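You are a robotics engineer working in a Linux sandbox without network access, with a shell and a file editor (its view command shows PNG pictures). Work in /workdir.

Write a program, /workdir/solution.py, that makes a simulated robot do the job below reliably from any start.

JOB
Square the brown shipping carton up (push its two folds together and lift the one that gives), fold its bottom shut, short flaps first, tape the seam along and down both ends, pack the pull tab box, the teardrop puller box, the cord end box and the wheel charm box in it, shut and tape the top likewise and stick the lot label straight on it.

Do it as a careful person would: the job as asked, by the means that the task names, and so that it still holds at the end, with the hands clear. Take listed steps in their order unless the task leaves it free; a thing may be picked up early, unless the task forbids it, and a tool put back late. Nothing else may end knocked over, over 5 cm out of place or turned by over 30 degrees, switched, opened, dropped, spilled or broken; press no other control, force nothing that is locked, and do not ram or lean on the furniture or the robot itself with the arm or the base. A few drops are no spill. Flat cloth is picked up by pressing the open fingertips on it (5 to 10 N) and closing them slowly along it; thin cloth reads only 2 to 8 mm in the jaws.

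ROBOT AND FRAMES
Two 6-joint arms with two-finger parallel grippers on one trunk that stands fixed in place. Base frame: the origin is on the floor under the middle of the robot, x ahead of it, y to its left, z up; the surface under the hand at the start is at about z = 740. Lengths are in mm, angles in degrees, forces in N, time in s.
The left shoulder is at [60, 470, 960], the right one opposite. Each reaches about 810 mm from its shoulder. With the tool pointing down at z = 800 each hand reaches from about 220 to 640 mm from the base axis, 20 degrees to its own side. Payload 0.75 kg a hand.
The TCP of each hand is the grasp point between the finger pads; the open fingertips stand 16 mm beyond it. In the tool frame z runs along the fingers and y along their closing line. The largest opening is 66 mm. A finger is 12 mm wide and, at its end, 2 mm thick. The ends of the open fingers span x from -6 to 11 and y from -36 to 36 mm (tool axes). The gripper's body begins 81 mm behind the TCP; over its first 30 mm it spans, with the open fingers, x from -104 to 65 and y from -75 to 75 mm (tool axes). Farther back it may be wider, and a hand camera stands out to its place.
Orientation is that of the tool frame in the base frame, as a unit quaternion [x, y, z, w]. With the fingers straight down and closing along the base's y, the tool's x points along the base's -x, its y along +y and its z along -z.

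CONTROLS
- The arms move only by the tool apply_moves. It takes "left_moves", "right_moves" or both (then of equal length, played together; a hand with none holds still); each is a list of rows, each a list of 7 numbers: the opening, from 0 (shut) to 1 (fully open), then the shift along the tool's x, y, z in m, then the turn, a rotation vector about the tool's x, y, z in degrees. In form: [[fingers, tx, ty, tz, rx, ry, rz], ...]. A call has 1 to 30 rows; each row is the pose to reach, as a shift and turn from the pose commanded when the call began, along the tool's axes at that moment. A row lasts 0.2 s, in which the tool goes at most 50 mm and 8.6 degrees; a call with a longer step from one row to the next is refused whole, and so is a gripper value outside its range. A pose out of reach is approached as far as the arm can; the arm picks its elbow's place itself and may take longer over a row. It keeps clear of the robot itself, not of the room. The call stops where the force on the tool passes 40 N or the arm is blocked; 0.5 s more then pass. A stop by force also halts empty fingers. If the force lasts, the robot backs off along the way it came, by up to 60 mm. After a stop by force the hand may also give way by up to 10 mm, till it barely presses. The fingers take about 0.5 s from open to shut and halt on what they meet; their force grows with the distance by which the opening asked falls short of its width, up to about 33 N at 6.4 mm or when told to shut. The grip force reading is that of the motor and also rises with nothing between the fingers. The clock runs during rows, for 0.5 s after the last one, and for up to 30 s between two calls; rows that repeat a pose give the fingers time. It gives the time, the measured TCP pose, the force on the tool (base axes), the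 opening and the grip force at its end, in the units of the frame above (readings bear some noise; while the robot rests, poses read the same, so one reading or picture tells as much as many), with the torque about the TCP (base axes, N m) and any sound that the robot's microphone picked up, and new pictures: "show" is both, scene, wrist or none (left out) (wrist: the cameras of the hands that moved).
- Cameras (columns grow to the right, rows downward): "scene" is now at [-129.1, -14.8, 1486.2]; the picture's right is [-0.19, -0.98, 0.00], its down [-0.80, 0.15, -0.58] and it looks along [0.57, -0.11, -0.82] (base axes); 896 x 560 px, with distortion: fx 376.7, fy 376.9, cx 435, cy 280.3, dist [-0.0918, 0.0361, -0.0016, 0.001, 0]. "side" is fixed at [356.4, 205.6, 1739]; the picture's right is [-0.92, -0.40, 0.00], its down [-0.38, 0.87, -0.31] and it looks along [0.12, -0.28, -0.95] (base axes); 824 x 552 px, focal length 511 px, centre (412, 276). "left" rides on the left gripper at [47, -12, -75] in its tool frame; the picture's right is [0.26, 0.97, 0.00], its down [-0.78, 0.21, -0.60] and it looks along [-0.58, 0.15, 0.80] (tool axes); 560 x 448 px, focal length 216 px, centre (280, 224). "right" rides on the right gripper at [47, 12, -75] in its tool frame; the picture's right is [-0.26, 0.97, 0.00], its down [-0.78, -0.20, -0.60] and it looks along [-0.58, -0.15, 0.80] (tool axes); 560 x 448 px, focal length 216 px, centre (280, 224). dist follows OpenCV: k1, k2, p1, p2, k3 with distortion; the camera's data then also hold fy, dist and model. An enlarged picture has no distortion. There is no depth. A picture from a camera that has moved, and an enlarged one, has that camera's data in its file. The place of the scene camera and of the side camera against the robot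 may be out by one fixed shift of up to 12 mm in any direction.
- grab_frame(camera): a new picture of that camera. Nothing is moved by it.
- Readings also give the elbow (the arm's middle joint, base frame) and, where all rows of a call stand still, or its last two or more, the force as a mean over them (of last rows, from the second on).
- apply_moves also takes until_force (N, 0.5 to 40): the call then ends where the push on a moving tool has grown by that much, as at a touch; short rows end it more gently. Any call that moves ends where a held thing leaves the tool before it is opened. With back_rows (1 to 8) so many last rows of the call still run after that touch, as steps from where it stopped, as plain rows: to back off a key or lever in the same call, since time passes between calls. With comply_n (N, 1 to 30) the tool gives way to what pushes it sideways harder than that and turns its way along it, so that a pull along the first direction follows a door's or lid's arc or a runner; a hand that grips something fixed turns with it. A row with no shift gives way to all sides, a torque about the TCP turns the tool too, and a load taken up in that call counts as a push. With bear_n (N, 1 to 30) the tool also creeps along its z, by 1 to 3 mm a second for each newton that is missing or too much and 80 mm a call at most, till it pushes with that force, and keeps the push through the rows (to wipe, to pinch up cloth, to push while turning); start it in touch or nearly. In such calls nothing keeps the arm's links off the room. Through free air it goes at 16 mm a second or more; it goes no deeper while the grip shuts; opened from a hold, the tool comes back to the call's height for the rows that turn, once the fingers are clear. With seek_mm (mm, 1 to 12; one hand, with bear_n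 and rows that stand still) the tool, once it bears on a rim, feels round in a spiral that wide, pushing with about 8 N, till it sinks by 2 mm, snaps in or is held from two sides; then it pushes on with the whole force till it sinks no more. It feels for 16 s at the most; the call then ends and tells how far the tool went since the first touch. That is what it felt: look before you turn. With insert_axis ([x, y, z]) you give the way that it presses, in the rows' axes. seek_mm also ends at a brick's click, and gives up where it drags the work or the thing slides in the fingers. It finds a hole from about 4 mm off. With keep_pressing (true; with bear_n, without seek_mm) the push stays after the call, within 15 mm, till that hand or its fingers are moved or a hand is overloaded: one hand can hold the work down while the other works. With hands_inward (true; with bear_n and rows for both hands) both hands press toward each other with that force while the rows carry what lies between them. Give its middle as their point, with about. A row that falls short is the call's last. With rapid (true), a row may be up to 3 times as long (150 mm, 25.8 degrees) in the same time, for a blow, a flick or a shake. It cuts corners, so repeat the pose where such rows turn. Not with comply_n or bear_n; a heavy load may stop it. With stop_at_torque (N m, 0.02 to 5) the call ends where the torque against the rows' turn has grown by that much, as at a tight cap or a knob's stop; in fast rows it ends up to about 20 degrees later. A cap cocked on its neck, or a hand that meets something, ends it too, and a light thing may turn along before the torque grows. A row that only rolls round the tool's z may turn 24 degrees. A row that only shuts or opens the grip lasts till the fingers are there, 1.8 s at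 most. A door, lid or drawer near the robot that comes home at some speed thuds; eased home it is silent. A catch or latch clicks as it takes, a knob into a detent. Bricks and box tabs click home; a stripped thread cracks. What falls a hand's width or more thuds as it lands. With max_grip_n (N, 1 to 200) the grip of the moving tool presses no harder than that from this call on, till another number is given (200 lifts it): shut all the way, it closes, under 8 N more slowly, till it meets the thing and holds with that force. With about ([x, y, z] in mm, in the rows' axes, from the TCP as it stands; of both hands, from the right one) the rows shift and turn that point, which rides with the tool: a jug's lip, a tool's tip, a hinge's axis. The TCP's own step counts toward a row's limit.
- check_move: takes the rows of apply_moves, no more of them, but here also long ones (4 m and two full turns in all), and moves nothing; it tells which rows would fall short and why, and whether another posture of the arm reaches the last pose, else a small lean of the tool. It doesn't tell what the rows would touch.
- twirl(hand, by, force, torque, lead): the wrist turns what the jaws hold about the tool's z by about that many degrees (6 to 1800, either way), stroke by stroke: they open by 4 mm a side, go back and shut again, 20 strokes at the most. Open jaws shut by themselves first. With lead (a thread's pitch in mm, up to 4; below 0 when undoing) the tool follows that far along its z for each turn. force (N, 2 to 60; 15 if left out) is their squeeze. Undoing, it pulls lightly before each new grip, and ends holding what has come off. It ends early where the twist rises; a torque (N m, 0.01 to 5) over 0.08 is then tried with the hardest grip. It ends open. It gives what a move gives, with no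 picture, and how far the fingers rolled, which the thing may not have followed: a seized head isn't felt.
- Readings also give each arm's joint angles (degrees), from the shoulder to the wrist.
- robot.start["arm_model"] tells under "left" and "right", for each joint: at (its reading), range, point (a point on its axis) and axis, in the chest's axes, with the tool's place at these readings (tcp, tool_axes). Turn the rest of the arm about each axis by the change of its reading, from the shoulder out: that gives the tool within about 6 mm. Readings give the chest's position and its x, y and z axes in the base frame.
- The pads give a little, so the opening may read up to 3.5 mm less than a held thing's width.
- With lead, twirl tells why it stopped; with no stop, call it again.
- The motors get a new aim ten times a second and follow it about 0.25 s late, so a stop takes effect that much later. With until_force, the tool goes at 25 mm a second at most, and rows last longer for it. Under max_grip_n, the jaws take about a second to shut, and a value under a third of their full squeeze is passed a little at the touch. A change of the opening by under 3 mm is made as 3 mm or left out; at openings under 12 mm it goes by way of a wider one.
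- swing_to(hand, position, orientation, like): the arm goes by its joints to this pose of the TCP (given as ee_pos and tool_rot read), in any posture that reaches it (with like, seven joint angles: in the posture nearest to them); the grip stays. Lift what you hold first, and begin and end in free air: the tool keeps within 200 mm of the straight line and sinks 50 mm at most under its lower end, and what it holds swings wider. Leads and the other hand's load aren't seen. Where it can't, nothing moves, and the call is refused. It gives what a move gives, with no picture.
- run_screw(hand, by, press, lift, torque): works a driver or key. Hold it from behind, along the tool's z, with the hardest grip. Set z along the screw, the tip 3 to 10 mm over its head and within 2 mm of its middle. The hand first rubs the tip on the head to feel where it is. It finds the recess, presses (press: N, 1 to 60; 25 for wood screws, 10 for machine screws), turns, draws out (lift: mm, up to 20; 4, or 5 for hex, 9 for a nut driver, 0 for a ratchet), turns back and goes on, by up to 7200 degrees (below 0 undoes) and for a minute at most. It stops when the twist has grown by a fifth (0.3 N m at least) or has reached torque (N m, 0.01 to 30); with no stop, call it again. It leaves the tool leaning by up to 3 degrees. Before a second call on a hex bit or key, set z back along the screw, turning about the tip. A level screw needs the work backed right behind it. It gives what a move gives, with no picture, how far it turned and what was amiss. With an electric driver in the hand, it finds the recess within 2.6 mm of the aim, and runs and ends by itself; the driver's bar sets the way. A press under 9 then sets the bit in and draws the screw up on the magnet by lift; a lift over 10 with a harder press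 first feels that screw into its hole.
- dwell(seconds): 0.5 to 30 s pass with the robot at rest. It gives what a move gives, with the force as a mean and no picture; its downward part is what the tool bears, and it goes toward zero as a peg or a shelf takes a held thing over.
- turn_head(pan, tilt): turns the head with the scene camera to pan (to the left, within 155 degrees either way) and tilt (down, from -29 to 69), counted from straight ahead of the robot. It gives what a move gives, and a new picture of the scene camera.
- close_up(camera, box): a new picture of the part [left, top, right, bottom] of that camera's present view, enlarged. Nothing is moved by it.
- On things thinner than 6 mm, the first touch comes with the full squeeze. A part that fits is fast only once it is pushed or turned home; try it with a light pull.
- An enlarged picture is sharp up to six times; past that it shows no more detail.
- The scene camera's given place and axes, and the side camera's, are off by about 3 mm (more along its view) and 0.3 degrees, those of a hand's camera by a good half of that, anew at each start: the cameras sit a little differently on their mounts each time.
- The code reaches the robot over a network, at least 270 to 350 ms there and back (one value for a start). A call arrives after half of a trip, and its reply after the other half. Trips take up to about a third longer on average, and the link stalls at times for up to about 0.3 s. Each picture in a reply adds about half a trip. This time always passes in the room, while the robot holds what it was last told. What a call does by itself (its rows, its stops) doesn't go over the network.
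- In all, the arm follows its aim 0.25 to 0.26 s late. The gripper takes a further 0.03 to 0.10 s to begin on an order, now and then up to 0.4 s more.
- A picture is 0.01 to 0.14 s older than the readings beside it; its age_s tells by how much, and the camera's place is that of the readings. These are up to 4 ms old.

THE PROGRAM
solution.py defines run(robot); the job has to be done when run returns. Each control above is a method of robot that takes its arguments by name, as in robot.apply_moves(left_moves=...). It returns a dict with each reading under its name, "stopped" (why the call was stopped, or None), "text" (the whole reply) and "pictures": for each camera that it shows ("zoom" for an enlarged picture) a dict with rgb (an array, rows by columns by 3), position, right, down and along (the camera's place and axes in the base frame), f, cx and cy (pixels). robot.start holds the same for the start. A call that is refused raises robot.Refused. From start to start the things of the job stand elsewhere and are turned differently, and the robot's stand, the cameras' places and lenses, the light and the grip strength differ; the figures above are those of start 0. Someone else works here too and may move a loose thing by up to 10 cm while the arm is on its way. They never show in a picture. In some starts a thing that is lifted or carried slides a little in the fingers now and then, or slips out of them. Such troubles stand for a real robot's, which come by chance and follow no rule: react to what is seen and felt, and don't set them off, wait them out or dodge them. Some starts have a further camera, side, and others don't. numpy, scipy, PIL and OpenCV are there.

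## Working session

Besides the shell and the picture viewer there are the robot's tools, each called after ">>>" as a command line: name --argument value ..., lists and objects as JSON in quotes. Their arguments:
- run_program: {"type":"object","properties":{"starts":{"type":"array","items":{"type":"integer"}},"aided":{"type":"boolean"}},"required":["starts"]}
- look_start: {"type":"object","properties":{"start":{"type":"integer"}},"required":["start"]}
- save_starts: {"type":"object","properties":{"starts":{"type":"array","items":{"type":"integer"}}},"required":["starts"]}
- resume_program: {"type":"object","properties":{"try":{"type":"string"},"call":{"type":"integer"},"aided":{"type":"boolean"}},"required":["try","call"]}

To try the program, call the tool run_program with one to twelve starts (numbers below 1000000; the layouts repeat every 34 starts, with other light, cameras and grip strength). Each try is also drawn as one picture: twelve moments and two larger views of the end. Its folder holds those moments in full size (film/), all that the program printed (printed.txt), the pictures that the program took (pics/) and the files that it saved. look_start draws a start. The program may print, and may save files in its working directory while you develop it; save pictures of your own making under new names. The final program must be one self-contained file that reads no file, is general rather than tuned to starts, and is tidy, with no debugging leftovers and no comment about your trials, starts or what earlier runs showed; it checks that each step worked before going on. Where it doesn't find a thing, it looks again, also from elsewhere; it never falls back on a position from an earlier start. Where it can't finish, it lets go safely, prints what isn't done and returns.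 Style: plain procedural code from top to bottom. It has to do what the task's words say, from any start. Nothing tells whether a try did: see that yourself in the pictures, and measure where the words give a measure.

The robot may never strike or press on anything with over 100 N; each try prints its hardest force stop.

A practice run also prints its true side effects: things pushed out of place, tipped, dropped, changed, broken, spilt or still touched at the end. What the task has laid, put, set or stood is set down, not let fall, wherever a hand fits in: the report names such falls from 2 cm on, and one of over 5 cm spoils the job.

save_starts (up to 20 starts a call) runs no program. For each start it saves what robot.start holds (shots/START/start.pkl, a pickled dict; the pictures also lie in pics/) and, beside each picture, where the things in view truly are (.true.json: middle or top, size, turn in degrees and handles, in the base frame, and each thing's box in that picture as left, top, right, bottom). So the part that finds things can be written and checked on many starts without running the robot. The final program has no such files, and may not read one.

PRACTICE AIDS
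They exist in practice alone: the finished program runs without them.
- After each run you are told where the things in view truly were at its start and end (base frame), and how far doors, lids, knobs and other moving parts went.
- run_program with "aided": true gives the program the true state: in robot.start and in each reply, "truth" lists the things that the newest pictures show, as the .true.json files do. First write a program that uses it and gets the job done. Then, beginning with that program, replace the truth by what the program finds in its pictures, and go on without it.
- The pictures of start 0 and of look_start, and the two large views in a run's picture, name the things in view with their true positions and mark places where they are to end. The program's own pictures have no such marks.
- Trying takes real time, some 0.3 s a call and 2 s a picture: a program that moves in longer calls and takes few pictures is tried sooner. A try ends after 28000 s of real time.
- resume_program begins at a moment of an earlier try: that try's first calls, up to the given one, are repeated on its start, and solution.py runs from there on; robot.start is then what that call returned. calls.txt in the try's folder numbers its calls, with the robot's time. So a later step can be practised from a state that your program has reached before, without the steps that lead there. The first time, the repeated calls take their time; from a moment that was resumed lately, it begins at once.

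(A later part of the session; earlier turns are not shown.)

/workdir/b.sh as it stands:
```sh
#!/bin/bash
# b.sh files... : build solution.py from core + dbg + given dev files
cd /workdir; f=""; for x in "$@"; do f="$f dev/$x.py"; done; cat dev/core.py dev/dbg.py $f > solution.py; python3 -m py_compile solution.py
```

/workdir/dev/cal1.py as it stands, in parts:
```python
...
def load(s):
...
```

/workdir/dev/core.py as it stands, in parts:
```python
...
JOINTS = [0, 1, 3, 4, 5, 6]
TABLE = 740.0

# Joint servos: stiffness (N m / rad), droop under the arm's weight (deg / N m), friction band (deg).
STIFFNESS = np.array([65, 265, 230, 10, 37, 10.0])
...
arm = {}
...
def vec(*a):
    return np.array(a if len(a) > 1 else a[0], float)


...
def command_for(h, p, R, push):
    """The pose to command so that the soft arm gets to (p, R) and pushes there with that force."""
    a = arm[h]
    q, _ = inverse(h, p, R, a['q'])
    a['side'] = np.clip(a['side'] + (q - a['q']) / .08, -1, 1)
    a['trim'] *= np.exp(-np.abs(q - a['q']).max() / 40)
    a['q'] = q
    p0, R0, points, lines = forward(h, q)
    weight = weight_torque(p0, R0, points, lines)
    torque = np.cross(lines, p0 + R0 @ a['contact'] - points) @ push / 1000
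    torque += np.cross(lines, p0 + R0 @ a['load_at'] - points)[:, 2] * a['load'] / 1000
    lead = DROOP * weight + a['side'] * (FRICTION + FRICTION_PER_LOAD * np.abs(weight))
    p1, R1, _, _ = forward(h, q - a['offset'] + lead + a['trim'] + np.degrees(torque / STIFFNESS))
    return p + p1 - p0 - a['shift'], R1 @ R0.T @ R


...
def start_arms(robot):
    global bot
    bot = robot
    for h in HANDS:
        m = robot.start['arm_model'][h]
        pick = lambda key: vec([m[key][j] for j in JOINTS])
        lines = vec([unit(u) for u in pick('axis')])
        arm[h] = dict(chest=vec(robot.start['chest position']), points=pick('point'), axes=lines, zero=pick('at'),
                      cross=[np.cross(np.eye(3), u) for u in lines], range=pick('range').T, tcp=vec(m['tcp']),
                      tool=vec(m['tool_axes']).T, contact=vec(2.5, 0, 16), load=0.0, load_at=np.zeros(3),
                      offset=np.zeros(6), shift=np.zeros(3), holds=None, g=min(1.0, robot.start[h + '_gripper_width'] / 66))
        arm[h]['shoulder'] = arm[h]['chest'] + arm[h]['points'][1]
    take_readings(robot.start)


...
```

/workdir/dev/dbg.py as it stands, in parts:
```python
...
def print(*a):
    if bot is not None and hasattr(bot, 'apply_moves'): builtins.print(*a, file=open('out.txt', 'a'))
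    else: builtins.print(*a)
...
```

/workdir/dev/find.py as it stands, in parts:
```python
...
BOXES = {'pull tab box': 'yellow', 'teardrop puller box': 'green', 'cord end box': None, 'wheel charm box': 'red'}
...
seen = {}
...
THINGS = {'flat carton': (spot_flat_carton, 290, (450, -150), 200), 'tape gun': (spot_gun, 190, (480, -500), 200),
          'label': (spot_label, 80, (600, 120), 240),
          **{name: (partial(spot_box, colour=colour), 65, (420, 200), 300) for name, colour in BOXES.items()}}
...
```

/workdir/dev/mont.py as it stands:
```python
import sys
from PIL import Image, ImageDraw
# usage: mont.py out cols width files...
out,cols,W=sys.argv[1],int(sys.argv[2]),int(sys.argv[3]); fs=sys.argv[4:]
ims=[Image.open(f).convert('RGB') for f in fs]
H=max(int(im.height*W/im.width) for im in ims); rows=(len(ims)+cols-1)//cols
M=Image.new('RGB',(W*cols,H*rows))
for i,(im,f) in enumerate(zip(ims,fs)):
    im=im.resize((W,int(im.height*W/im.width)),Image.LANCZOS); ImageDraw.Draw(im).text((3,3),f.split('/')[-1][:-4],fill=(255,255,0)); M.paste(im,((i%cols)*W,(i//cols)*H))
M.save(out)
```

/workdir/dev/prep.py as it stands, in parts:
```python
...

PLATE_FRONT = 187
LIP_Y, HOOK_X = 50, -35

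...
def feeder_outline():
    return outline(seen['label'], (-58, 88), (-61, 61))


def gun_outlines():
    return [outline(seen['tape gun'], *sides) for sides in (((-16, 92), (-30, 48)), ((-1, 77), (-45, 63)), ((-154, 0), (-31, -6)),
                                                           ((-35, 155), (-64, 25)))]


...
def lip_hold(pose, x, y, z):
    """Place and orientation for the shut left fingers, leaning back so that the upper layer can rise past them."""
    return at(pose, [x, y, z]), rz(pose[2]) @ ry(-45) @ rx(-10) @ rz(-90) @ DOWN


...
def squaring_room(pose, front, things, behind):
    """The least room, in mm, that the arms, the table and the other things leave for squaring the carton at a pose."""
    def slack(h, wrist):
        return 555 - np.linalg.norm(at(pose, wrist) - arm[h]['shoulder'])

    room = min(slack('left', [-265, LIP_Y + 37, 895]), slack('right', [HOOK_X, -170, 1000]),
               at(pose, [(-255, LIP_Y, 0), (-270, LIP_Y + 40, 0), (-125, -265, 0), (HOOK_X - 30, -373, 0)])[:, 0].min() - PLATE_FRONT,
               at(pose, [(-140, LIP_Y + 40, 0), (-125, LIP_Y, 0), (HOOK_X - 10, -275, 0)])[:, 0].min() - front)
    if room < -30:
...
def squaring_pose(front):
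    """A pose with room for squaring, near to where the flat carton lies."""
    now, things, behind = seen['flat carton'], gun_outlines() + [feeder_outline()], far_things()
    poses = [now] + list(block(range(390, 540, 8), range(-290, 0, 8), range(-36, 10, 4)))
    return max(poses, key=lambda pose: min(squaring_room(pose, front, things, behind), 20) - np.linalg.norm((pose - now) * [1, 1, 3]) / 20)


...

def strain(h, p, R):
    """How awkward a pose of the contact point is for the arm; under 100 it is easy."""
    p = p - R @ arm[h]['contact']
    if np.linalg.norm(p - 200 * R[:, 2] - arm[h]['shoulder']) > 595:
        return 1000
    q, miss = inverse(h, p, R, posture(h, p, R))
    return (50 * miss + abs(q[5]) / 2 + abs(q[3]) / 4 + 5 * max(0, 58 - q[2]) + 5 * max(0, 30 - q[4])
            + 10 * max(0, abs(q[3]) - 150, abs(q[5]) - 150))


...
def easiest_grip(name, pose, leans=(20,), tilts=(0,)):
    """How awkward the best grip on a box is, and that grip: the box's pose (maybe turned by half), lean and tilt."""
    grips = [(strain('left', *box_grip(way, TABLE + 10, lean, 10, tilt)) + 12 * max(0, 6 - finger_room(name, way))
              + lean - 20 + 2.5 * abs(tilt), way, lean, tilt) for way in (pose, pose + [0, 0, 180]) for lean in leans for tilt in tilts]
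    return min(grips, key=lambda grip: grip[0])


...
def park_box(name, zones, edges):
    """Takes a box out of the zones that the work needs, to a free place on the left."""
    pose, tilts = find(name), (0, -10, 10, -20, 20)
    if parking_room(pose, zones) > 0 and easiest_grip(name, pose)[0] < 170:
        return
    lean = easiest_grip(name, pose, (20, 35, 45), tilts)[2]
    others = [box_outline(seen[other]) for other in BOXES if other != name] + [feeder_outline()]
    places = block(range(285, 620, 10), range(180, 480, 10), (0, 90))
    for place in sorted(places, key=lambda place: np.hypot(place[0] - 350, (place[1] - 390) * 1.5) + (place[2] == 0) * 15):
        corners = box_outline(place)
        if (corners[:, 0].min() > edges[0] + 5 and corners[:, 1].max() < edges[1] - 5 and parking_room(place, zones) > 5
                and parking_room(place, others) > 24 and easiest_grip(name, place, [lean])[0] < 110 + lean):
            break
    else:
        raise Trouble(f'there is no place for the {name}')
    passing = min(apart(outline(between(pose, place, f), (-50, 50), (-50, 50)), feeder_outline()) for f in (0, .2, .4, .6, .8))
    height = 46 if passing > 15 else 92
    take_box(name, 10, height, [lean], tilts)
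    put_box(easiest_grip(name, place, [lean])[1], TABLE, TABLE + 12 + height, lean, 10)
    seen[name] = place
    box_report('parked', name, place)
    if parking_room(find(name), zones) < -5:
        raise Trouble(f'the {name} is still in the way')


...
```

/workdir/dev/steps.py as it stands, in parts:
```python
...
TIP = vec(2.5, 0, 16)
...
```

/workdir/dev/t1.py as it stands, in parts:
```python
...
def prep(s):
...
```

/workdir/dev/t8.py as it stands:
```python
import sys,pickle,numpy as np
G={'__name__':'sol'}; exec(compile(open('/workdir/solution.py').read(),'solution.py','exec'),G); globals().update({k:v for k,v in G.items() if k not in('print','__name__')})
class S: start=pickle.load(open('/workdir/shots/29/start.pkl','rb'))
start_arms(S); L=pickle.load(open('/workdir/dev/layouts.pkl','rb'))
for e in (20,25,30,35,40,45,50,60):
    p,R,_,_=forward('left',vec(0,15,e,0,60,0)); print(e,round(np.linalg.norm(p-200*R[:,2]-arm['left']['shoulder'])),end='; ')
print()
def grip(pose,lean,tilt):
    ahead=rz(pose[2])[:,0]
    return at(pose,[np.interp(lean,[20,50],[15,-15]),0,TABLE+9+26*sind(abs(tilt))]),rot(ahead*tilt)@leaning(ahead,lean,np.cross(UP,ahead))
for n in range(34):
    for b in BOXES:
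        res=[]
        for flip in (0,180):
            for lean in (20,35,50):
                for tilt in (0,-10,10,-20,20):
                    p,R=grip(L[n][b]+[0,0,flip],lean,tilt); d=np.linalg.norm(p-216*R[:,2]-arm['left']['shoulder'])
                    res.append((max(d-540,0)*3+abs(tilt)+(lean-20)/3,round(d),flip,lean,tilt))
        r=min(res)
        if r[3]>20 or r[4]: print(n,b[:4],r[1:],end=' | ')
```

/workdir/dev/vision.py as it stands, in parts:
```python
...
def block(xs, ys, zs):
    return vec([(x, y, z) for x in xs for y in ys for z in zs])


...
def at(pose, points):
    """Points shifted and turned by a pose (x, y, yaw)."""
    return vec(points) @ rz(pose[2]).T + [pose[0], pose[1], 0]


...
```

```bash
cd /workdir && python3 - <<'P'
import pickle,numpy as np
st=pickle.load(open('shots/29/start.pkl','rb')); print(np.round(st['arm_model']['left']['point'],1).tolist(), np.round(st['arm_model']['left']['axis'],2).tolist())
s=open('dev/prep.py').read()
s=s.replace('''    places = block(range(285, 620, 10), range(180, 480, 10), (0, 90))
    for place in sorted(places, key=lambda place: np.hypot(place[0] - 350, (place[1] - 390) * 1.5) + (place[2] == 0) * 15):
''','''    for place in sorted(block(range(290, 620, 6), range(200, 480, 10), [90]), key=lambda place: place[0] + abs(place[1] - 290) / 3):
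''').replace('(20, 35, 45)','(20, 35)').replace('[0] < 110 + lean)','[0] < 150)')
s=s.replace('''def strain(h, p, R):
    """How awkward a pose of the contact point is for the arm; under 100 it is easy."""
    p = p - R @ arm[h]['contact']
    if np.linalg.norm(p - 200 * R[:, 2] - arm[h]['shoulder']) > 595:
        return 1000
''','''def hand_room(h, p, R):
    """The room, in mm, that a fingertip pose leaves to the robot's base plate and to the end of the arm's easy reach."""
    body = (HAND_BODY - TIP) @ R.T + p
    return min(np.maximum(body[:, 0] - PLATE_FRONT, body[:, 2] - PLATE_TOP).min(),
               570 - np.linalg.norm(p - 216 * R[:, 2] - arm[h]['shoulder']))


def strain(h, p, R):
    """How awkward a pose of the fingertips is for the arm; under 100 it is easy."""
    cramped = 8 * max(0, 10 - hand_room(h, p, R))
    if cramped > 300:
        return 1000
    p = p - R @ TIP
''').replace('''    return (50 * miss + abs(q[5]) / 2 + abs(q[3]) / 4 + 5 * max(0, 58 - q[2]) + 5 * max(0, 30 - q[4])
''','''    return (cramped + 50 * miss + abs(q[5]) / 2 + abs(q[3]) / 4 + 5 * max(0, 30 - q[4])
''')
s=s.replace('''PLATE_FRONT = 187
''','''PLATE_FRONT, PLATE_TOP = 185, 846
HAND_BODY = np.vstack([block((-22, 30), (-75, 75), (-108, -81)), block([65], (-24, 24), (-95, -73)), block([-104], (-22, 22), (-140, -100))])
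''')
s=s.replace('''    def slack(h, wrist):
        return 555 - np.linalg.norm(at(pose, wrist) - arm[h]['shoulder'])

    room = min(slack('left', [-265, LIP_Y + 37, 895]), slack('right', [HOOK_X, -170, 1000]),
               at(pose, [(-255, LIP_Y, 0), (-270, LIP_Y + 40, 0), (-125, -265, 0), (HOOK_X - 30, -373, 0)])[:, 0].min() - PLATE_FRONT,
''','''    room = min(hand_room('left', *lip_hold(pose, -129, LIP_Y, 746)), hand_room('left', *lip_hold(pose, -134, LIP_Y + 40, 742)),
               555 - np.linalg.norm(at(pose, [HOOK_X, -170, 1000]) - arm['right']['shoulder']),
               at(pose, [(-125, -265, 0), (HOOK_X - 30, -373, 0)])[:, 0].min() - PLATE_FRONT,
''')
open('dev/prep.py','w').write(s)
s=open('dev/core.py').read()
s=s.replace('''    return p + p1 - p0 - a['shift'], R1 @ R0.T @ R
''','''    p, R = p + p1 - p0 - a['shift'], R1 @ R0.T @ R
    stretch = p - 200 * R[:, 2] - a['shoulder']
    return p - stretch * max(0, 1 - FULL_STRETCH / np.linalg.norm(stretch)), R
''').replace("TABLE = 740.0\n","TABLE = 740.0\nFULL_STRETCH = 592\n")
open('dev/core.py','w').write(s)
P
cat >> dev/t8.py <<'P'
print()
G['print']=lambda *a:None
for n in range(34):
    seen.clear(); seen.update({k:v.copy() for k,v in L[n].items() if k in THINGS})
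    G['far_things']=lambda:vec([(seen["label"][0]+75,y) for y in np.arange(-450,-140,20)+seen["label"][1]])
    g=squaring_pose(L[n]['edges'][0]); print(n,g.round(),round(squaring_room(g,L[n]['edges'][0],gun_outlines()+[feeder_outline()],G['far_things']())),[round(easiest_grip(b,seen[b],(20,35),(0,-10,10,-20,20))[0]) for b in BOXES],end=' | ')
P
./b.sh vision find steps prep m1 && time python3 dev/t8.py | tail -1
```

```text
[[60.0, 470.0, -48.0], [60.0, 470.0, 0.0], [60.0, 470.0, 0.0], [126.6, 413.7, 293.2], [279.0, 285.1, 308.4], [355.2, 220.7, 316.0], [354.0, 221.8, 211.3]] [[0.0, 0.0, -1.0], [0.65, 0.76, 0.0], [0.0, 0.0, 0.0], [0.65, 0.76, 0.0], [-0.76, 0.64, -0.08], [0.65, 0.76, -0.0], [0.01, -0.01, 1.0]]
0 [ 454. -186.  -32.] 16 [38, 45, 120, 36] | 1 [486. -74.   8.] 9 [58, 55, 36, 34] | 2 [ 414. -162.  -28.] -6 [60, 95, 152, 42] | 3 [ 478. -122.  -24.] 19 [33, 54, 132, 14] | 4 [ 470. -138.  -16.] 14 [45, 77, 45, 36] | 5 [ 462. -186.  -12.] 10 [45, 65, 35, 47] | 6 [ 422. -266.  -24.] -1 [103, 116, 235, 27] | 7 [ 422. -186.  -28.] 2 [33, 56, 18, 46] | 8 [ 462. -226.  -20.] 16 [52, 72, 46, 53] | 9 [446. -74. -28.] 10 [71, 82, 423, 54] | 10 [ 478. -178.  -16.] 21 [46, 64, 51, 27] | 11 [ 462. -210.  -32.] 19 [55, 54, 58, 44] | 12 [ 486. -138.  -24.] 27 [58, 77, 29, 45] | 13 [ 462. -114.  -20.] 17 [20, 68, 17, 85] | 14 [ 478. -170.  -24.] 21 [44, 63, 7, 54] | 15 [ 502. -138.    0.] 21 [58, 61, 233, 99] | 16 [ 462. -162.  -20.] 17 [33, 50, 52, 50] | 17 [ 446. -138.  -28.] 10 [38, 66, 57, 285] | 18 [ 422. -250.  -28.] 2 [58, 63, 29, 27] | 19 [ 446. -250.  -28.] 13 [58, 63, 310, 7] | 20 [ 462. -226.  -20.] 15 [43, 54, 347, 5] | 21 [ 462. -234.  -24.] 19 [39, 68, 110, 19] | 22 [ 454. -178.  -28.] 21 [14, 71, 53, 44] | 23 [ 446. -226.  -32.] 8 [15, 79, 175, 14] | 24 [ 470.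 -122.  -16.] 20 [45, 77, 41, 59] | 25 [ 470. -210.  -16.] 13 [31, 59, 22, 56] | 26 [ 462. -162.  -20.] 17 [36, 61, 35, 31] | 27 [ 446. -114.  -28.] 10 [80, 79, 41, 55] | 28 [ 462. -202.  -24.] 22 [58, 62, 51, 36] | 29 [494. -82. -12.] 20 [61, 69, 82, 31] | 30 [ 470. -146.  -16.] 21 [51, 92, 132, 37] | 31 [ 446. -226.  -28.] 13 [31, 54, 62, 41] | 32 [ 454. -250.  -24.] 12 [34, 53, 43, 52] | 33 [ 454. -194.  -28.] 21 [34, 68, 41, 38] | 
real	4m8.729s
user	4m8.767s
sys	0m0.085s
```

>>> run_program --starts '[29,6,9,15]' --aided true

```text
start 29: the program crashed; ended at 312 s after 199 calls; force stops 0; side effects: none; picture: runs/065_start29/film.png
truly, at the start (base frame, mm): pull tab box middle [355.0, 142.0, 757.0], turned -127.0 degrees; brown shipping carton inside top [474.0, -34.0, 818.0], turned -92.0 degrees; teardrop puller box middle [342.0, 263.0, 757.0], turned 54.0 degrees; cord end box middle [557.0, 146.0, 757.0], turned -133.0 degrees; wheel charm box middle [495.0, 263.0, 757.0], turned 129.0 degrees; lot label middle [654.0, 215.0, 815.0], turned -90.0 degrees; brown shipping carton left bottom flap middle [435.0, 2.0, 748.0], turned to 0.0 degrees (shut 90.0, open 0.0); brown shipping carton front bottom flap middle [430.0, -33.0, 742.0], turned to 0.0 degrees (shut 90.0, open 0.0); brown shipping carton back bottom flap middle [425.0, -182.0, 751.0], turned to 0.0 degrees (shut 90.0, open 0.0); brown shipping carton right bottom flap middle [428.0, -218.0, 744.0], turned to -0.0 degrees (shut 90.0, open 0.0); brown shipping carton left wall middle [515.0, 0.0, 748.0], turned to 2.0 degrees (shut 90.0, open 0.0); brown shipping carton back wall middle [509.0, -185.0, 751.0], turned to 178.0 degrees (shut 90.0, open 0.0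); brown shipping carton left top flap middle [595.0, -3.0, 748.0], turned to 0.0 degrees (shut 90.0, open 0.0); label feeder middle [680.0, 215.0, 777.0], turned -90.0 degrees; brown shipping carton front top flap middle [597.0, -38.0, 742.0], turned to 0.0 degrees (shut 90.0, open 0.0)
truly, at the end (base frame, mm): brown shipping carton middle [527.0, -106.0, 742.0], turned -100.0 degrees; pull tab box middle [405.0, 348.0, 757.0], turned -91.0 degrees; brown shipping carton inside top [488.0, -100.0, 819.0], turned -100.0 degrees; teardrop puller box middle [321.0, 285.0, 757.0], turned -91.0 degrees; cord end box middle [324.0, 372.0, 774.0], turned 89.0 degrees; wheel charm box middle [495.0, 263.0, 757.0], turned 129.0 degrees; lot label middle [654.0, 215.0, 815.0], turned -90.0 degrees; brown shipping carton left bottom flap middle [454.0, -58.0, 748.0], turned to 0.5 degrees (shut 90.0, open 0.0); brown shipping carton front bottom flap middle [444.0, -92.0, 742.0], turned to -0.1 degrees (shut 90.0, open 0.0); brown shipping carton left wall middle [533.0, -72.0, 748.0], turned to 2.0 degrees (shut 90.0, open 0.0); brown shipping carton right bottom flap middle [416.0, -275.0, 744.0], turned to -0.0 degrees (shut 90.0, open 0.0); brown shipping carton back bottom flap middle [418.0, -240.0, 751.0], turned to 0.0 degrees (shut 90.0, open 0.0); brown shipping carton back wall middle [501.0, -254.0, 751.0], turned to 178.0 degrees (shut 90.0, open 0.0); brown shipping carton back top flap middle [583.0, -268.0, 751.0], turned to 0.0 degrees (shut 90.0, open 0.0); red tape gun middle [507.0, -491.0, 769.0], turned 7.0 degrees; brown shipping carton left top flap middle [611.0, -86.0, 748.0], turned to 0.0 degrees (shut 90.0, open 0.0)
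truly, parts that move: brown shipping carton left bottom flap turns from 90 (shut) to 0 (open) degrees: 0 at the start, 0 to 0.5 on the way, 0.5 at the end; brown shipping carton front bottom flap turns from 90 (shut) to 0 (open) degrees: 0 at the start, -0.1 to 0 on the way, -0.1 at the end; brown shipping carton back bottom flap turns from 90 (shut) to 0 (open) degrees: 0 at the start, 0 to 0 on the way, 0 at the end; brown shipping carton right bottom flap turns from 90 (shut) to 0 (open) degrees: -0 at the start, -0 to -0 on the way, -0 at the end; brown shipping carton left wall turns from 90 (shut) to 0 (open) degrees: 2 at the start, 2 to 2 on the way, 2 at the end; brown shipping carton back wall turns from 90 (shut) to 0 (open) degrees: 178 at the start, 178 to 178 on the way, 178 at the end; brown shipping carton left top flap turns from 90 (shut) to 0 (open) degrees: 0 at the start, 0 to 0 on the way, 0 at the end; brown shipping carton front top flap turns from 90 (shut) to 0 (open) degrees: 0 at the start, 0 to 0 on the way, 0 at the end
Traceback (most recent call last):
  File "solution.py", line 1460, in run
    shape = square_carton()
  File "solution.py", line 1393, in square_carton
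    hold_lip(pose)
    ~~~~~~~~^^^^^^
  File "solution.py", line 1382, in hold_lip
    raise Trouble('the lip of the carton was not felt')
<run_path>.Trouble: the lip of the carton was not felt

start 6: the program ran to its end; ended at 386 s after 221 calls; force stops 0; side effects: none; picture: runs/065_start6/film.png
truly, at the start (base frame, mm): brown shipping carton middle [370.0, -240.0, 742.0], turned -90.0 degrees; pull tab box middle [265.0, -31.0, 757.0], turned 176.0 degrees; brown shipping carton inside top [330.0, -240.0, 818.0], turned -90.0 degrees; teardrop puller box middle [265.0, 91.0, 757.0], turned -38.0 degrees; cord end box middle [458.0, -63.0, 757.0], turned 121.0 degrees; wheel charm box middle [423.0, 71.0, 757.0], turned -21.0 degrees; lot label middle [554.0, 15.0, 815.0], turned -90.0 degrees; brown shipping carton left wall middle [370.0, -205.0, 748.0], turned to 2.0 degrees (shut 90.0, open 0.0); brown shipping carton back wall middle [370.0, -390.0, 751.0], turned to 178.0 degrees (shut 90.0, open 0.0); brown shipping carton front top flap middle [454.0, -240.0, 742.0], turned to 0.0 degrees (shut 90.0, open 0.0); brown shipping carton left top flap middle [450.0, -205.0, 748.0], turned to 0.0 degrees (shut 90.0, open 0.0); brown shipping carton back top flap middle [454.0, -390.0, 751.0], turned to 0.0 degrees (shut 90.0, open 0.0); brown shipping carton left bottom flap middle [290.0, -205.0, 748.0], turned to 0.0 degrees (shut 90.0, open 0.0); brown shipping carton front bottom flap middle [286.0, -240.0, 742.0], turned to 0.0 degrees (shut 90.0, open 0.0); brown shipping carton back bottom flap middle [286.0, -390.0, 751.0], turned to 0.0 degrees (shut 90.0, open 0.0); label feeder middle [580.0, 15.0, 777.0], turned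 -90.0 degrees
truly, at the end (base frame, mm): brown shipping carton middle [447.0, -162.0, 742.0], turned -139.0 degrees; pull tab box middle [450.0, 276.0, 757.0], turned -90.0 degrees; brown shipping carton inside top [421.0, -132.0, 818.0], turned -139.0 degrees; teardrop puller box middle [291.0, 289.0, 757.0], turned 90.0 degrees; cord end box middle [529.0, 293.0, 757.0], turned 91.0 degrees; wheel charm box middle [372.0, 291.0, 757.0], turned -90.0 degrees; lot label middle [554.0, 15.0, 815.0], turned -90.0 degrees; brown shipping carton back bottom flap middle [393.0, -103.0, 912.0], turned to -25.9 degrees (shut 90.0, open 0.0); brown shipping carton back wall middle [446.0, -163.0, 895.0], turned to 90.4 degrees (shut 90.0, open 0.0); brown shipping carton back top flap middle [501.0, -226.0, 896.0], turned to -0.7 degrees (shut 90.0, open 0.0); brown shipping carton left bottom flap middle [478.0, -28.0, 819.0], turned to -0.3 degrees (shut 90.0, open 0.0); brown shipping carton left wall middle [530.0, -89.0, 819.0], turned to 89.6 degrees (shut 90.0, open 0.0); brown shipping carton left top flap middle [581.0, -151.0, 819.0], turned to 4.7 degrees (shut 90.0, open 0.0); brown shipping carton right bottom flap middle [310.0, -175.0, 818.0], turned to 1.4 degrees (shut 90.0, open 0.0); brown shipping carton right wall middle [362.0, -236.0, 819.0], turned to 89.6 degrees (shut 90.0, open 0.0); label feeder middle [580.0, 15.0, 777.0], turned -90.0 degrees
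truly, parts that move: brown shipping carton left wall turns from 90 (shut) to 0 (open) degrees: 2 at the start, 2 to 135 on the way, 89.6 at the end; brown shipping carton back wall turns from 90 (shut) to 0 (open) degrees: 178 at the start, 45 to 178 on the way, 90.4 at the end; brown shipping carton front top flap turns from 90 (shut) to 0 (open) degrees: 0 at the start, 0 to 0.1 on the way, 0 at the end; brown shipping carton left top flap turns from 90 (shut) to 0 (open) degrees: 0 at the start, 0 to 19.9 on the way, 4.7 at the end; brown shipping carton back top flap turns from 90 (shut) to 0 (open) degrees: 0 at the start, -14.2 to 0 on the way, -0.7 at the end; brown shipping carton left bottom flap turns from 90 (shut) to 0 (open) degrees: 0 at the start, -0.4 to 0.1 on the way, -0.3 at the end; brown shipping carton front bottom flap turns from 90 (shut) to 0 (open) degrees: 0 at the start, -0.1 to 0.3 on the way, -0.1 at the end; brown shipping carton back bottom flap turns from 90 (shut) to 0 (open) degrees: 0 at the start, -54.6 to 0.7 on the way, -25.9 at the end

start 9: the program ran to its end; ended at 474 s after 261 calls; force stops 0; side effects: none; picture: runs/065_start9/film.png
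truly, at the start (base frame, mm): brown shipping carton middle [414.0, -77.0, 742.0], turned -72.0 degrees; pull tab box middle [322.0, 144.0, 757.0], turned -37.0 degrees; brown shipping carton inside top [376.0, -90.0, 818.0], turned -72.0 degrees; teardrop puller box middle [300.0, 264.0, 757.0], turned -175.0 degrees; cord end box middle [518.0, 163.0, 757.0], turned 101.0 degrees; wheel charm box middle [463.0, 288.0, 757.0], turned 156.0 degrees; lot label middle [604.0, 215.0, 815.0], turned -90.0 degrees; brown shipping carton left bottom flap middle [327.0, -69.0, 748.0], turned to 0.0 degrees (shut 90.0, open 0.0); brown shipping carton left wall middle [403.0, -44.0, 748.0], turned to 2.0 degrees (shut 90.0, open 0.0); brown shipping carton front bottom flap middle [334.0, -104.0, 742.0], turned to 0.0 degrees (shut 90.0, open 0.0); brown shipping carton left top flap middle [479.0, -19.0, 748.0], turned to 0.0 degrees (shut 90.0, open 0.0); brown shipping carton front top flap middle [493.0, -51.0, 742.0], turned to 0.0 degrees (shut 90.0, open 0.0); brown shipping carton back bottom flap middle [381.0, -246.0, 751.0], turned to 0.0 degrees (shut 90.0, open 0.0); brown shipping carton back wall middle [461.0, -220.0, 751.0], turned to 178.0 degrees (shut 90.0, open 0.0); brown shipping carton back top flap middle [540.0, -193.0, 751.0], turned to 0.0 degrees (shut 90.0, open 0.0); label feeder middle [630.0, 215.0, 777.0], turned -90.0 degrees
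truly, at the end (base frame, mm): brown shipping carton middle [313.0, -44.0, 861.0], turned -90.0 degrees; pull tab box middle [287.0, 361.0, 757.0], turned 90.0 degrees; brown shipping carton inside top [390.0, -44.0, 901.0], turned -90.0 degrees; teardrop puller box middle [300.0, 264.0, 757.0], turned -175.0 degrees; cord end box middle [360.0, 383.0, 757.0], turned 91.0 degrees; wheel charm box middle [463.0, 288.0, 757.0], turned 156.0 degrees; lot label middle [604.0, 215.0, 815.0], turned -90.0 degrees; brown shipping carton back bottom flap middle [466.0, -50.0, 945.0], turned to 1.1 degrees (shut 90.0, open 0.0); brown shipping carton right bottom flap middle [390.0, -158.0, 941.0], turned to 1.2 degrees (shut 90.0, open 0.0); brown shipping carton back wall middle [467.0, -50.0, 861.0], turned to 92.4 degrees (shut 90.0, open 0.0); brown shipping carton front bottom flap middle [313.0, -44.0, 945.0], turned to -0.1 degrees (shut 90.0, open 0.0); brown shipping carton left bottom flap middle [390.0, 65.0, 941.0], turned to -0.7 degrees (shut 90.0, open 0.0); brown shipping carton right wall middle [390.0, -159.0, 861.0], turned to 87.6 degrees (shut 90.0, open 0.0); brown shipping carton left wall middle [390.0, 65.0, 861.0], turned to 87.6 degrees (shut 90.0, open 0.0); brown shipping carton back top flap middle [466.0, -50.0, 778.0], turned to 1.1 degrees (shut 90.0, open 0.0); brown shipping carton right top flap middle [390.0, -159.0, 782.0], turned to 0.2 degrees (shut 90.0, open 0.0)
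truly, parts that move: brown shipping carton left bottom flap turns from 90 (shut) to 0 (open) degrees: 0 at the start, -0.7 to 0.2 on the way, -0.7 at the end; brown shipping carton left wall turns from 90 (shut) to 0 (open) degrees: 2 at the start, 2 to 89.9 on the way, 87.6 at the end; brown shipping carton front bottom flap turns from 90 (shut) to 0 (open) degrees: 0 at the start, -0.1 to 0.1 on the way, -0.1 at the end; brown shipping carton left top flap turns from 90 (shut) to 0 (open) degrees: 0 at the start, 0 to 0 on the way, 0 at the end; brown shipping carton front top flap turns from 90 (shut) to 0 (open) degrees: 0 at the start, 0 to 0.1 on the way, 0.1 at the end; brown shipping carton back bottom flap turns from 90 (shut) to 0 (open) degrees: 0 at the start, -8.4 to 1.1 on the way, 1.1 at the end; brown shipping carton back wall turns from 90 (shut) to 0 (open) degrees: 178 at the start, 45 to 178 on the way, 92.4 at the end; brown shipping carton back top flap turns from 90 (shut) to 0 (open) degrees: 0 at the start, -0.1 to 1.1 on the way, 1.1 at the end

start 15: the program ran to its end; ended at 430 s after 254 calls; force stops 0; side effects: none; picture: runs/065_start15/film.png
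truly, at the start (base frame, mm): brown shipping carton middle [509.0, -138.0, 742.0], turned -89.0 degrees; pull tab box middle [480.0, 93.0, 757.0], turned 41.0 degrees; brown shipping carton inside top [469.0, -139.0, 818.0], turned -89.0 degrees; teardrop puller box middle [401.0, 250.0, 757.0], turned 9.0 degrees; cord end box middle [600.0, 81.0, 757.0], turned 79.0 degrees; wheel charm box middle [598.0, 253.0, 757.0], turned -102.0 degrees; lot label middle [704.0, 158.0, 815.0], turned -89.0 degrees; brown shipping carton left bottom flap middle [429.0, -105.0, 748.0], turned to 0.0 degrees (shut 90.0, open 0.0); brown shipping carton front bottom flap middle [425.0, -140.0, 742.0], turned to 0.0 degrees (shut 90.0, open 0.0); brown shipping carton left wall middle [508.0, -103.0, 748.0], turned to 2.0 degrees (shut 90.0, open 0.0); brown shipping carton back bottom flap middle [428.0, -290.0, 751.0], turned to 0.0 degrees (shut 90.0, open 0.0); brown shipping carton right bottom flap middle [433.0, -325.0, 744.0], turned to -0.0 degrees (shut 90.0, open 0.0); label feeder middle [730.0, 158.0, 777.0], turned -89.0 degrees; brown shipping carton back wall middle [512.0, -288.0, 751.0], turned to 178.0 degrees (shut 90.0, open 0.0); brown shipping carton left top flap middle [588.0, -102.0, 748.0], turned to 0.0 degrees (shut 90.0, open 0.0)
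truly, at the end (base frame, mm): brown shipping carton middle [346.0, -45.0, 861.0], turned -90.0 degrees; pull tab box middle [364.0, 401.0, 757.0], turned -90.0 degrees; brown shipping carton inside top [422.0, -46.0, 901.0], turned -90.0 degrees; teardrop puller box middle [363.0, 288.0, 757.0], turned -90.0 degrees; cord end box middle [446.0, 291.0, 757.0], turned 89.0 degrees; wheel charm box middle [598.0, 253.0, 757.0], turned -102.0 degrees; lot label middle [704.0, 157.0, 815.0], turned -88.0 degrees; brown shipping carton back bottom flap middle [499.0, -52.0, 945.0], turned to 0.5 degrees (shut 90.0, open 0.0); brown shipping carton right bottom flap middle [422.0, -161.0, 941.0], turned to 0.0 degrees (shut 90.0, open 0.0); brown shipping carton back wall middle [499.0, -52.0, 861.0], turned to 92.7 degrees (shut 90.0, open 0.0); brown shipping carton front bottom flap middle [346.0, -45.0, 945.0], turned to -0.1 degrees (shut 90.0, open 0.0); brown shipping carton left bottom flap middle [423.0, 63.0, 941.0], turned to -0.4 degrees (shut 90.0, open 0.0); brown shipping carton right wall middle [422.0, -161.0, 861.0], turned to 87.3 degrees (shut 90.0, open 0.0); brown shipping carton left wall middle [423.0, 63.0, 861.0], turned to 87.3 degrees (shut 90.0, open 0.0); brown shipping carton back top flap middle [499.0, -52.0, 778.0], turned to 0.0 degrees (shut 90.0, open 0.0); brown shipping carton right top flap middle [422.0, -161.0, 782.0], turned to -0.0 degrees (shut 90.0, open 0.0)
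truly, parts that move: brown shipping carton left bottom flap turns from 90 (shut) to 0 (open) degrees: 0 at the start, -0.4 to 0.1 on the way, -0.4 at the end; brown shipping carton front bottom flap turns from 90 (shut) to 0 (open) degrees: 0 at the start, -0.2 to 0 on the way, -0.1 at the end; brown shipping carton left wall turns from 90 (shut) to 0 (open) degrees: 2 at the start, 2 to 135 on the way, 87.3 at the end; brown shipping carton back bottom flap turns from 90 (shut) to 0 (open) degrees: 0 at the start, -8.1 to 0.5 on the way, 0.5 at the end; brown shipping carton right bottom flap turns from 90 (shut) to 0 (open) degrees: -0 at the start, -0 to -0 on the way, 0 at the end; brown shipping carton back wall turns from 90 (shut) to 0 (open) degrees: 178 at the start, 45 to 178 on the way, 92.7 at the end; brown shipping carton left top flap turns from 90 (shut) to 0 (open) degrees: 0 at the start, 0 to 0 on the way, 0 at the end; brown shipping carton back top flap turns from 90 (shut) to 0 (open) degrees: 0 at the start, 0 to 0 on the way, 0 at the end
```

```bash
cd /workdir; for s in 29 6; do echo == $s; cut -c1-230 runs/065_start$s/out.txt | grep -v calibrated; done
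```

```text
== 29
   4.1  -0.7   1.1  -2.2   0.1   1. ] [0.2 0.5 0.3 0.6 0.5 0.5 0.5 0.5 0.5 0.6 0.3 0.4 0.4 0.4 0.3]
[66] goal [510. -90.  -8.] [512.6 -32.3  -1.8] [288. 520.]
[90] hover teard [-0.3  1.4  0. ] [-1.5  1.7  0.5]
[99] lifted teard in hand [ 12.6   2.4 -14.2] tilt 0 w 51.9
[110] above teard in hand [ 15.1  -1.9 -15.5] tilt 0 w 51.9
[118] parked teard [0. 4. 1.]
[127] hover cord  [-1.8  1.6  0. ] [-1.5  2.7 -0.5]
[139] lifted cord  in hand [16.  -2.7 -6.9] tilt 4 w 52.1
[150] above cord  in hand [13.   1.2 -2.9] tilt 6 w 52.1
[159] parked cord  [-5. -1.  1.]
[186] hover pull  [-0.2  2.   0. ] [-0.7  1.1  0. ]
   >> stopped in row 3 (left hand): the held thing left the tool; the commanded pose is now the measured one
park_box: stopped in row 3 (left hand): the held thing left the tool; the commanded pose is now the measured one
[212] hover pull  [0.2 1.5 0.5] [0.5 1.1 1. ]
[219] lifted pull  in hand [ 10.9   3.5 -11.3] tilt 1 w 51.9
[227] above pull  in hand [  9.6   1.6 -10.5] tilt 0 w 51.9
[234] parked pull  [-1.  2.  1.]
[259] dragged true ([510.0, -90.0, 742.0], -8.0, 0) wall 2.0 goal [510. -90.  -8.] L [-1.8  0.7 -1.4] R [-0.2 -1.5  1.5]
[281] lip 743.3 6.5 -0.2
[290] lip 743.3 8.0 1.6
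[301] lip 743.3 9.5 8.4
[311] lip 743.3 7.0 0.8
== 6
    0.1   -0.    -0.6   -0.3    0.8    2.3   -0.6   -3.1   -0.2   -2.     1.5] [0.5 0.6 0.3 0.7 0.6 0.8 0.4 0.9 0.5 0.6 0.8 0.7 0.7 0.5 0.5]
[69] goal [ 422. -274.  -28.] [ 367.3 -239.3    0.1] [219. 343.]
[96] hover teard [-3.  -1.1 -0.5] [-3.5  3.2  0. ]
[106] lifted teard in hand [ 8.8  0.1 -3.2] tilt 9 w 54.5
[117] above teard in hand [16.  -4.2 -5.5] tilt 15 w 54.5
[126] parked teard [-1.  1.  0.]
[147] hover wheel [-4.2 -0.9  0. ] [-2.7  2.6  0.5]
[159] lifted wheel in hand [10.2 -0.5 -9.3] tilt 1 w 51.9
[166] above wheel in hand [12.4  3.7 -9.9] tilt 1 w 51.9
[174] parked wheel [-4. -1.  0.]
[184] hover pull  [-2.8 -0.5 -0.5] [-4.   1.5 -0.5]
[196] lifted pull  in hand [16.6  1.2 -5. ] tilt 8 w 54.5
[205] above pull  in hand [10.6  2.9 -2.2] tilt 14 w 54.5
[213] parked pull  [-4.  4.  0.]
[223] hover cord  [-4.5  0.  -0.5] [-2.4  1.6 -1. ]
[231] lifted cord  in hand [ 1.7  2.3 -3.8] tilt 1 w 51.0
[240] above cord  in hand [ 2.6  3.4 -4.5] tilt 1 w 51.0
[250] parked cord  [-5. -3. -1.]
[273] dragged true ([424.0, -274.0, 742.0], -28.0, 0) wall 2.0 goal [ 422. -274.  -28.] L [-1.2 -1.  -2.6] R [ 0.7 -1.4  2.4]
   !! limit left [ 332.1 -173.2  756.4] [ 73.2  67.3  47.4 -44.9  32.2 -16.9]
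   !! limit left [ 332.1 -173.2  748.4] [ 73.2  68.4  46.8 -45.5  31.9 -16.2]
   !! limit left [ 332.1 -173.2  740.4] [ 73.2  69.5  46.2 -46.   31.6 -15.6]
   !! limit left [ 332.1 -173.2  756.7] [ 73.2  67.3  47.4 -44.9  32.2 -16.9]
[301] lip 743.4 6.5 3.1
   !! limit left [ 332.1 -173.2  756.7] [ 73.2  67.3  47.4 -44.9  32.2 -16.9]
[310] low [0.  0.  1.5]
[316] 40 true ([431.0, -275.0, 742.0], -29.0, 1) wall 39.2 goal None L [ 1.7  0.1 -0. ] R [ 1.2 -2.5 -0.6]
[316] carton01 [ 428.7 -276.9  -28.6   39.3] share 0.59
[326] 140 true ([437.0, -271.0, 742.0], -27.0, 0) wall 135.0 goal None L [ 4.1  1.6 -0.3] R [ 3.9 -1.   7.1]
[332] rest true ([437.0, -271.0, 742.0], -27.0, 0) wall 83.2 goal None L [ 4.1  1.7 -0.2] R [-0.9 -0.  -0.8]
[332] carton02 [ 435.  -267.7  -26.4   83.5] share 0.45
[342] 144 true ([448.0, -263.0, 742.0], -24.0, 0) wall 135.0 goal None L [ 9.9  4.6 -0.1] R [ 7.2 -1.8 11.7]
[348] rest true ([448.0, -263.0, 742.0], -24.0, 0) wall 89.7 goal None L [ 9.8  4.7 -0. ] R [ 0.5 -1.  -0.3]
[348] carton03 [ 446.7 -257.9  -23.4   89.2] share 0.57
   !! limit left [ 332.1 -173.2  756.7] [ 73.2  67.3  47.4 -44.9  32.2 -16.9]
[369] carton04 [ 447.  -262.8  -21.2   89.5] share 0.45
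[373] pinched 2.9
   carton [ 446.3 -162.5  818.4] X [0.75, 0.66, 0.0] Z [0.66, -0.75, 0.0] n9 e0.6 bbf=-26 bw=90 ltf=5 lw=90 rw=90
```

```bash
cd /workdir && for s in 9 15; do echo == $s; cut -c1-200 runs/065_start$s/out.txt | tail -n +3 | grep -v "above\|limit"; done; ls runs/065_start6 runs/065_start6/film; python3 dev/mont.py v/a.png 2 640 runs/065_start6/carton0[1-4].png
```

```text
== 9
[71] goal [454. -82. -32.] [413.  -77.4  18.1] [237. 520.]
[98] hover pull  [-2.5 -1.1  0. ] [ 0.6 -0.6  0. ]
[111] lifted pull  in hand [13.3  0.4 -8.1] tilt 7 w 54.3
[130] parked pull  [ 3. -1.  0.]
[151] hover cord  [-2.8 -1.5  0.5] [ 0.7 -1.4  0. ]
[164] lifted cord  in hand [30.1 -0.2  1.5] tilt 4 w 51.1
[178] parked cord  [  2. -13.  -1.]
[205] dragged true ([419.0, -64.0, 742.0], -3.0, 0) wall 2.0 goal [454. -82. -32.] L [-2.5  0.  -0.5] R [-0.4  1.4  1.1]
[220] dragged true ([415.0, -62.0, 742.0], -4.0, 0) wall 2.0 goal [454. -82. -32.] L [-3.2  0.1 -0.6] R [-0.9  2.2  2.3]
[234] dragged true ([413.0, -61.0, 742.0], -5.0, 0) wall 2.0 goal [454. -82. -32.] L [-3.4  0.  -0.5] R [-0.2  0.9  2.2]
[249] dragged true ([412.0, -60.0, 742.0], -6.0, 0) wall 2.0 goal [454. -82. -32.] L [-3.5  0.2 -0.4] R [-0.1  1.2  1.7]
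[263] dragged true ([411.0, -60.0, 742.0], -7.0, 0) wall 2.0 goal [454. -82. -32.] L [-3.6  0.2 -0.3] R [0.1 1.8 2.9]
drag_flat_carton: the flat carton could not be slid to a free place
[281] dragged true ([410.0, -59.0, 742.0], -8.0, 0) wall 2.0 goal [454. -82. -32.] L [-0.2  1.4  1.4] R [0.4 1.9 2.2]
[295] dragged true ([410.0, -59.0, 742.0], -8.0, 0) wall 2.0 goal [454. -82. -32.] L [-0.   1.4  1.9] R [0.1 1.4 2.3]
[309] dragged true ([411.0, -58.0, 742.0], -9.0, 0) wall 2.0 goal [454. -82. -32.] L [0.1 1.4 2. ] R [0.4 0.3 2.4]
[324] dragged true ([411.0, -58.0, 742.0], -10.0, 0) wall 2.0 goal [454. -82. -32.] L [0.1 1.3 2. ] R [0.1 0.9 2.1]
[338] dragged true ([426.0, -64.0, 742.0], -18.0, 0) wall 2.0 goal [454. -82. -32.] L [0.2 1.3 1.9] R [0.9 0.6 1.9]
drag_flat_carton: the flat carton could not be slid to a free place
[355] dragged true ([448.0, -76.0, 742.0], -29.0, 0) wall 2.0 goal [454. -82. -32.] L [-0.3  1.3  1.5] R [ 0.5 -0.4  1.8]
[367] dragged true ([452.0, -79.0, 742.0], -31.0, 0) wall 2.0 goal [454. -82. -32.] L [-0.2  1.3  1.9] R [0.3 0.9 2.2]
[391] lip 741.9 6.5 3.1
[402] low [-0.  -0.  -0.7]
[408] 40 true ([457.0, -81.0, 742.0], -33.0, 0) wall 39.7 goal None L [ 2.2 -0.8 -0.5] R [ 0.2 -0.5  0.3]
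[408] carton01 [457.2 -81.7 -33.2  40.6] share 0.75
[418] 140 true ([462.0, -78.0, 742.0], -31.0, 0) wall 135.0 goal None L [ 3.7  1.1 -0.9] R [ 2.6 -0.4  7.2]
[424] rest true ([463.0, -77.0, 742.0], -31.0, 0) wall 82.9 goal None L [ 3.8  1.2 -0.6] R [-1.1 -0.1  0.7]
[424] carton02 [463.  -76.5 -30.3  80.9] share 0.79
[434] 144 true ([473.0, -69.0, 742.0], -27.0, 0) wall 135.0 goal None L [ 7.8  4.3 -0.6] R [ 6.3 -0.4 11.9]
[440] rest true ([474.0, -69.0, 742.0], -27.0, 0) wall 89.9 goal None L [ 7.7  4.3 -0.5] R [-1.2 -0.1  0.4]
[440] carton03 [473.8 -67.7 -26.9  87.3] share 0.78
[458] carton04 [473.7 -68.  -26.5  87.3] share 0.61
[462] pinched 2.7
   carton [390.  -47.2 861.1] X [0.01, 1.0, -0.0] Z [0.0, -0.0, -1.0] n10 e1.8 bw=92 lw=88 rw=88
== 15
[66] goal [ 494. -138.    0.] [ 504.7 -137.9    1.1] [330. 493.]
[88] hover teard [-4.4 -1.6  0.5] [-4.4  1.3  0.5]
[99] lifted teard in hand [  6.   -3.2 -12. ] tilt 0 w 51.9
[116] parked teard [-1.  2.  0.]
[136] hover pull  [-3.7 -1.4  0.5] [-4.6  1.4  0.5]
[147] lifted pull  in hand [  9.   -5.1 -15. ] tilt 1 w 51.9
[163] parked pull  [-2. -1.  0.]
[193] hover cord  [-6.7 -0.9  0.5] [-6.7 -0.9  0.5]
park_box: the cord end box was not gripped
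[226] hover cord  [-6.  -1.   0.5] [-6.  -1.   0.5]
park_box: the cord end box was not gripped
[260] hover cord  [-5.9 -1.4 -0.5] [-5.8 -0.9 -0.5]
[276] lifted cord  in hand [10.4  3.4  2.1] tilt 0 w 55.4
[293] parked cord  [-6. -1.  1.]
[316] dragged true ([503.0, -141.0, 742.0], -1.0, 0) wall 2.0 goal [ 494. -138.    0.] L [-1.8 -0.2  0. ] R [-1.   0.3 -2. ]
[327] dragged true ([502.0, -140.0, 742.0], -1.0, 0) wall 2.0 goal [ 494. -138.    0.] L [-2.2 -0.2 -0.1] R [0.6 0.8 0.6]
[351] lip 742.0 6.5 3.0
[359] low [0.  0.  0.3]
[365] 40 true ([507.0, -138.0, 742.0], -2.0, 0) wall 39.0 goal None L [-1.6 -1.2 -0.2] R [ 2.5 -4.3  1. ]
[365] carton01 [ 506.1 -140.1   -1.    37.7] share 0.63
[374] 140 true ([509.0, -135.0, 742.0], -1.0, 0) wall 135.0 goal None L [-0.6 -0.2 -0.4] R [ 4.3 -1.9 10.3]
[380] rest true ([509.0, -135.0, 742.0], -1.0, 0) wall 82.5 goal None L [-0.7 -0.1 -0.3] R [0.8 0.1 0.4]
[380] carton02 [ 505.3 -136.6   -1.3   84.8] share 0.56
[389] 144 true ([515.0, -126.0, 742.0], 2.0, 0) wall 135.0 goal None L [ 4.   2.4 -0.5] R [ 6.9 -2.2 16. ]
[395] rest true ([515.0, -125.0, 742.0], 2.0, 0) wall 89.5 goal None L [ 3.8  2.4 -0.3] R [ 0.4  0.5 -0.9]
[395] carton03 [ 512.5 -126.8    1.6   91.2] share 0.57
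[415] carton04 [ 511.  -128.1    2.3   90.9] share 0.57
[418] pinched 2.9
   carton [422.4 -49.  861.1] X [0.02, 1.0, -0.0] Z [0.0, -0.0, -1.0] n10 e1.9 bw=93 lw=87 rw=87
runs/065_start6:
calls.txt
carton01.pkl
carton01.png
carton02.pkl
carton02.png
carton03.pkl
carton03.png
carton04.pkl
carton04.png
film
film.png
out.txt
pics
printed.txt
solution.py

runs/065_start6/film:
00_0s.png
01_24s.png
02_68s.png
03_95s.png
04_113s.png
05_148s.png
06_175s.png
07_214s.png
08_251s.png
09_305s.png
10_369s.png
11_386s.png
```

View /workdir/v/a.png

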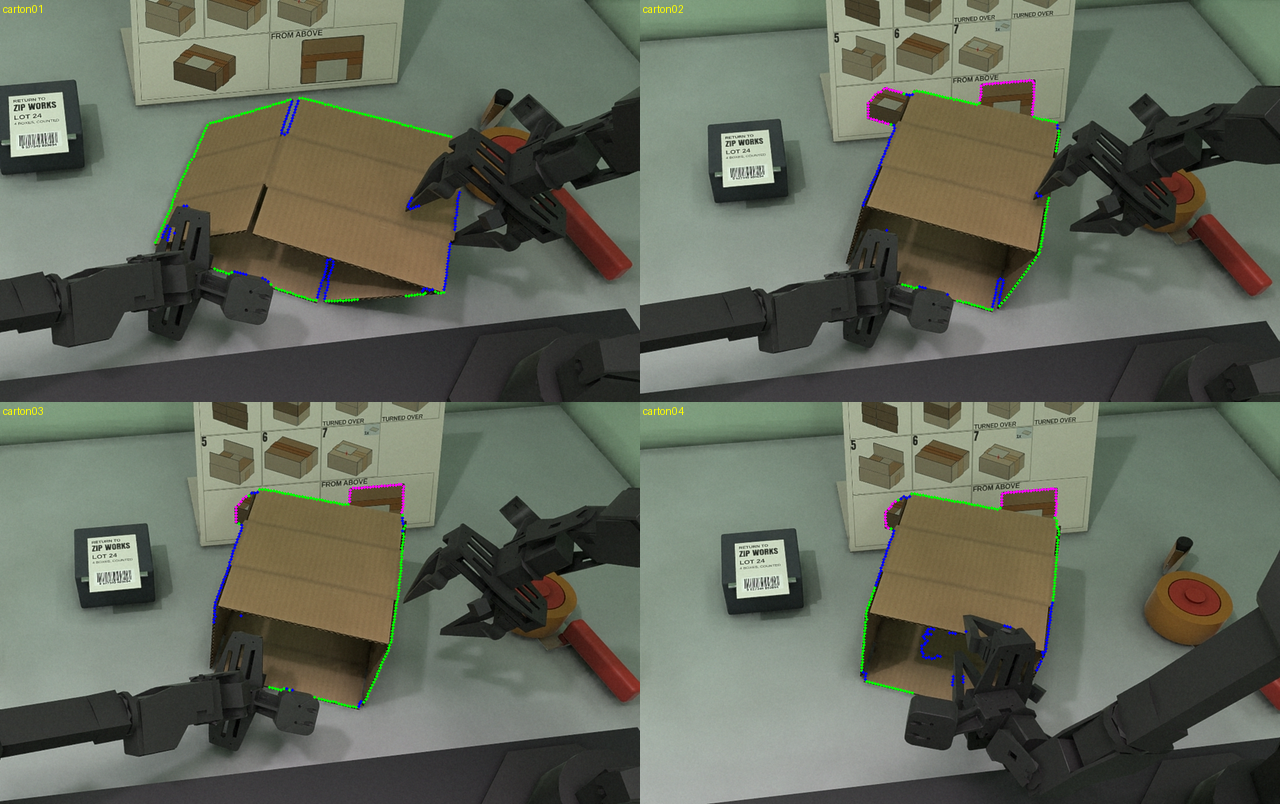

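```bash
cd /workdir && ls runs/065_start29/film runs/065_start9/film; python3 dev/mont.py v/a.png 3 600 runs/065_start29/film/0[5-8]*.png runs/065_start29/film/11*.png runs/065_start9/film/06*.png
```

```text
runs/065_start29/film:
00_0s.png
01_22s.png
02_46s.png
03_80s.png
04_100s.png
05_119s.png
06_137s.png
07_159s.png
08_188s.png
09_220s.png
10_259s.png
11_312s.png

runs/065_start9/film:
00_0s.png
01_38s.png
02_80s.png
03_111s.png
04_140s.png
05_179s.png
06_249s.png
07_296s.png
08_367s.png
09_418s.png
10_440s.png
11_474s.png
```

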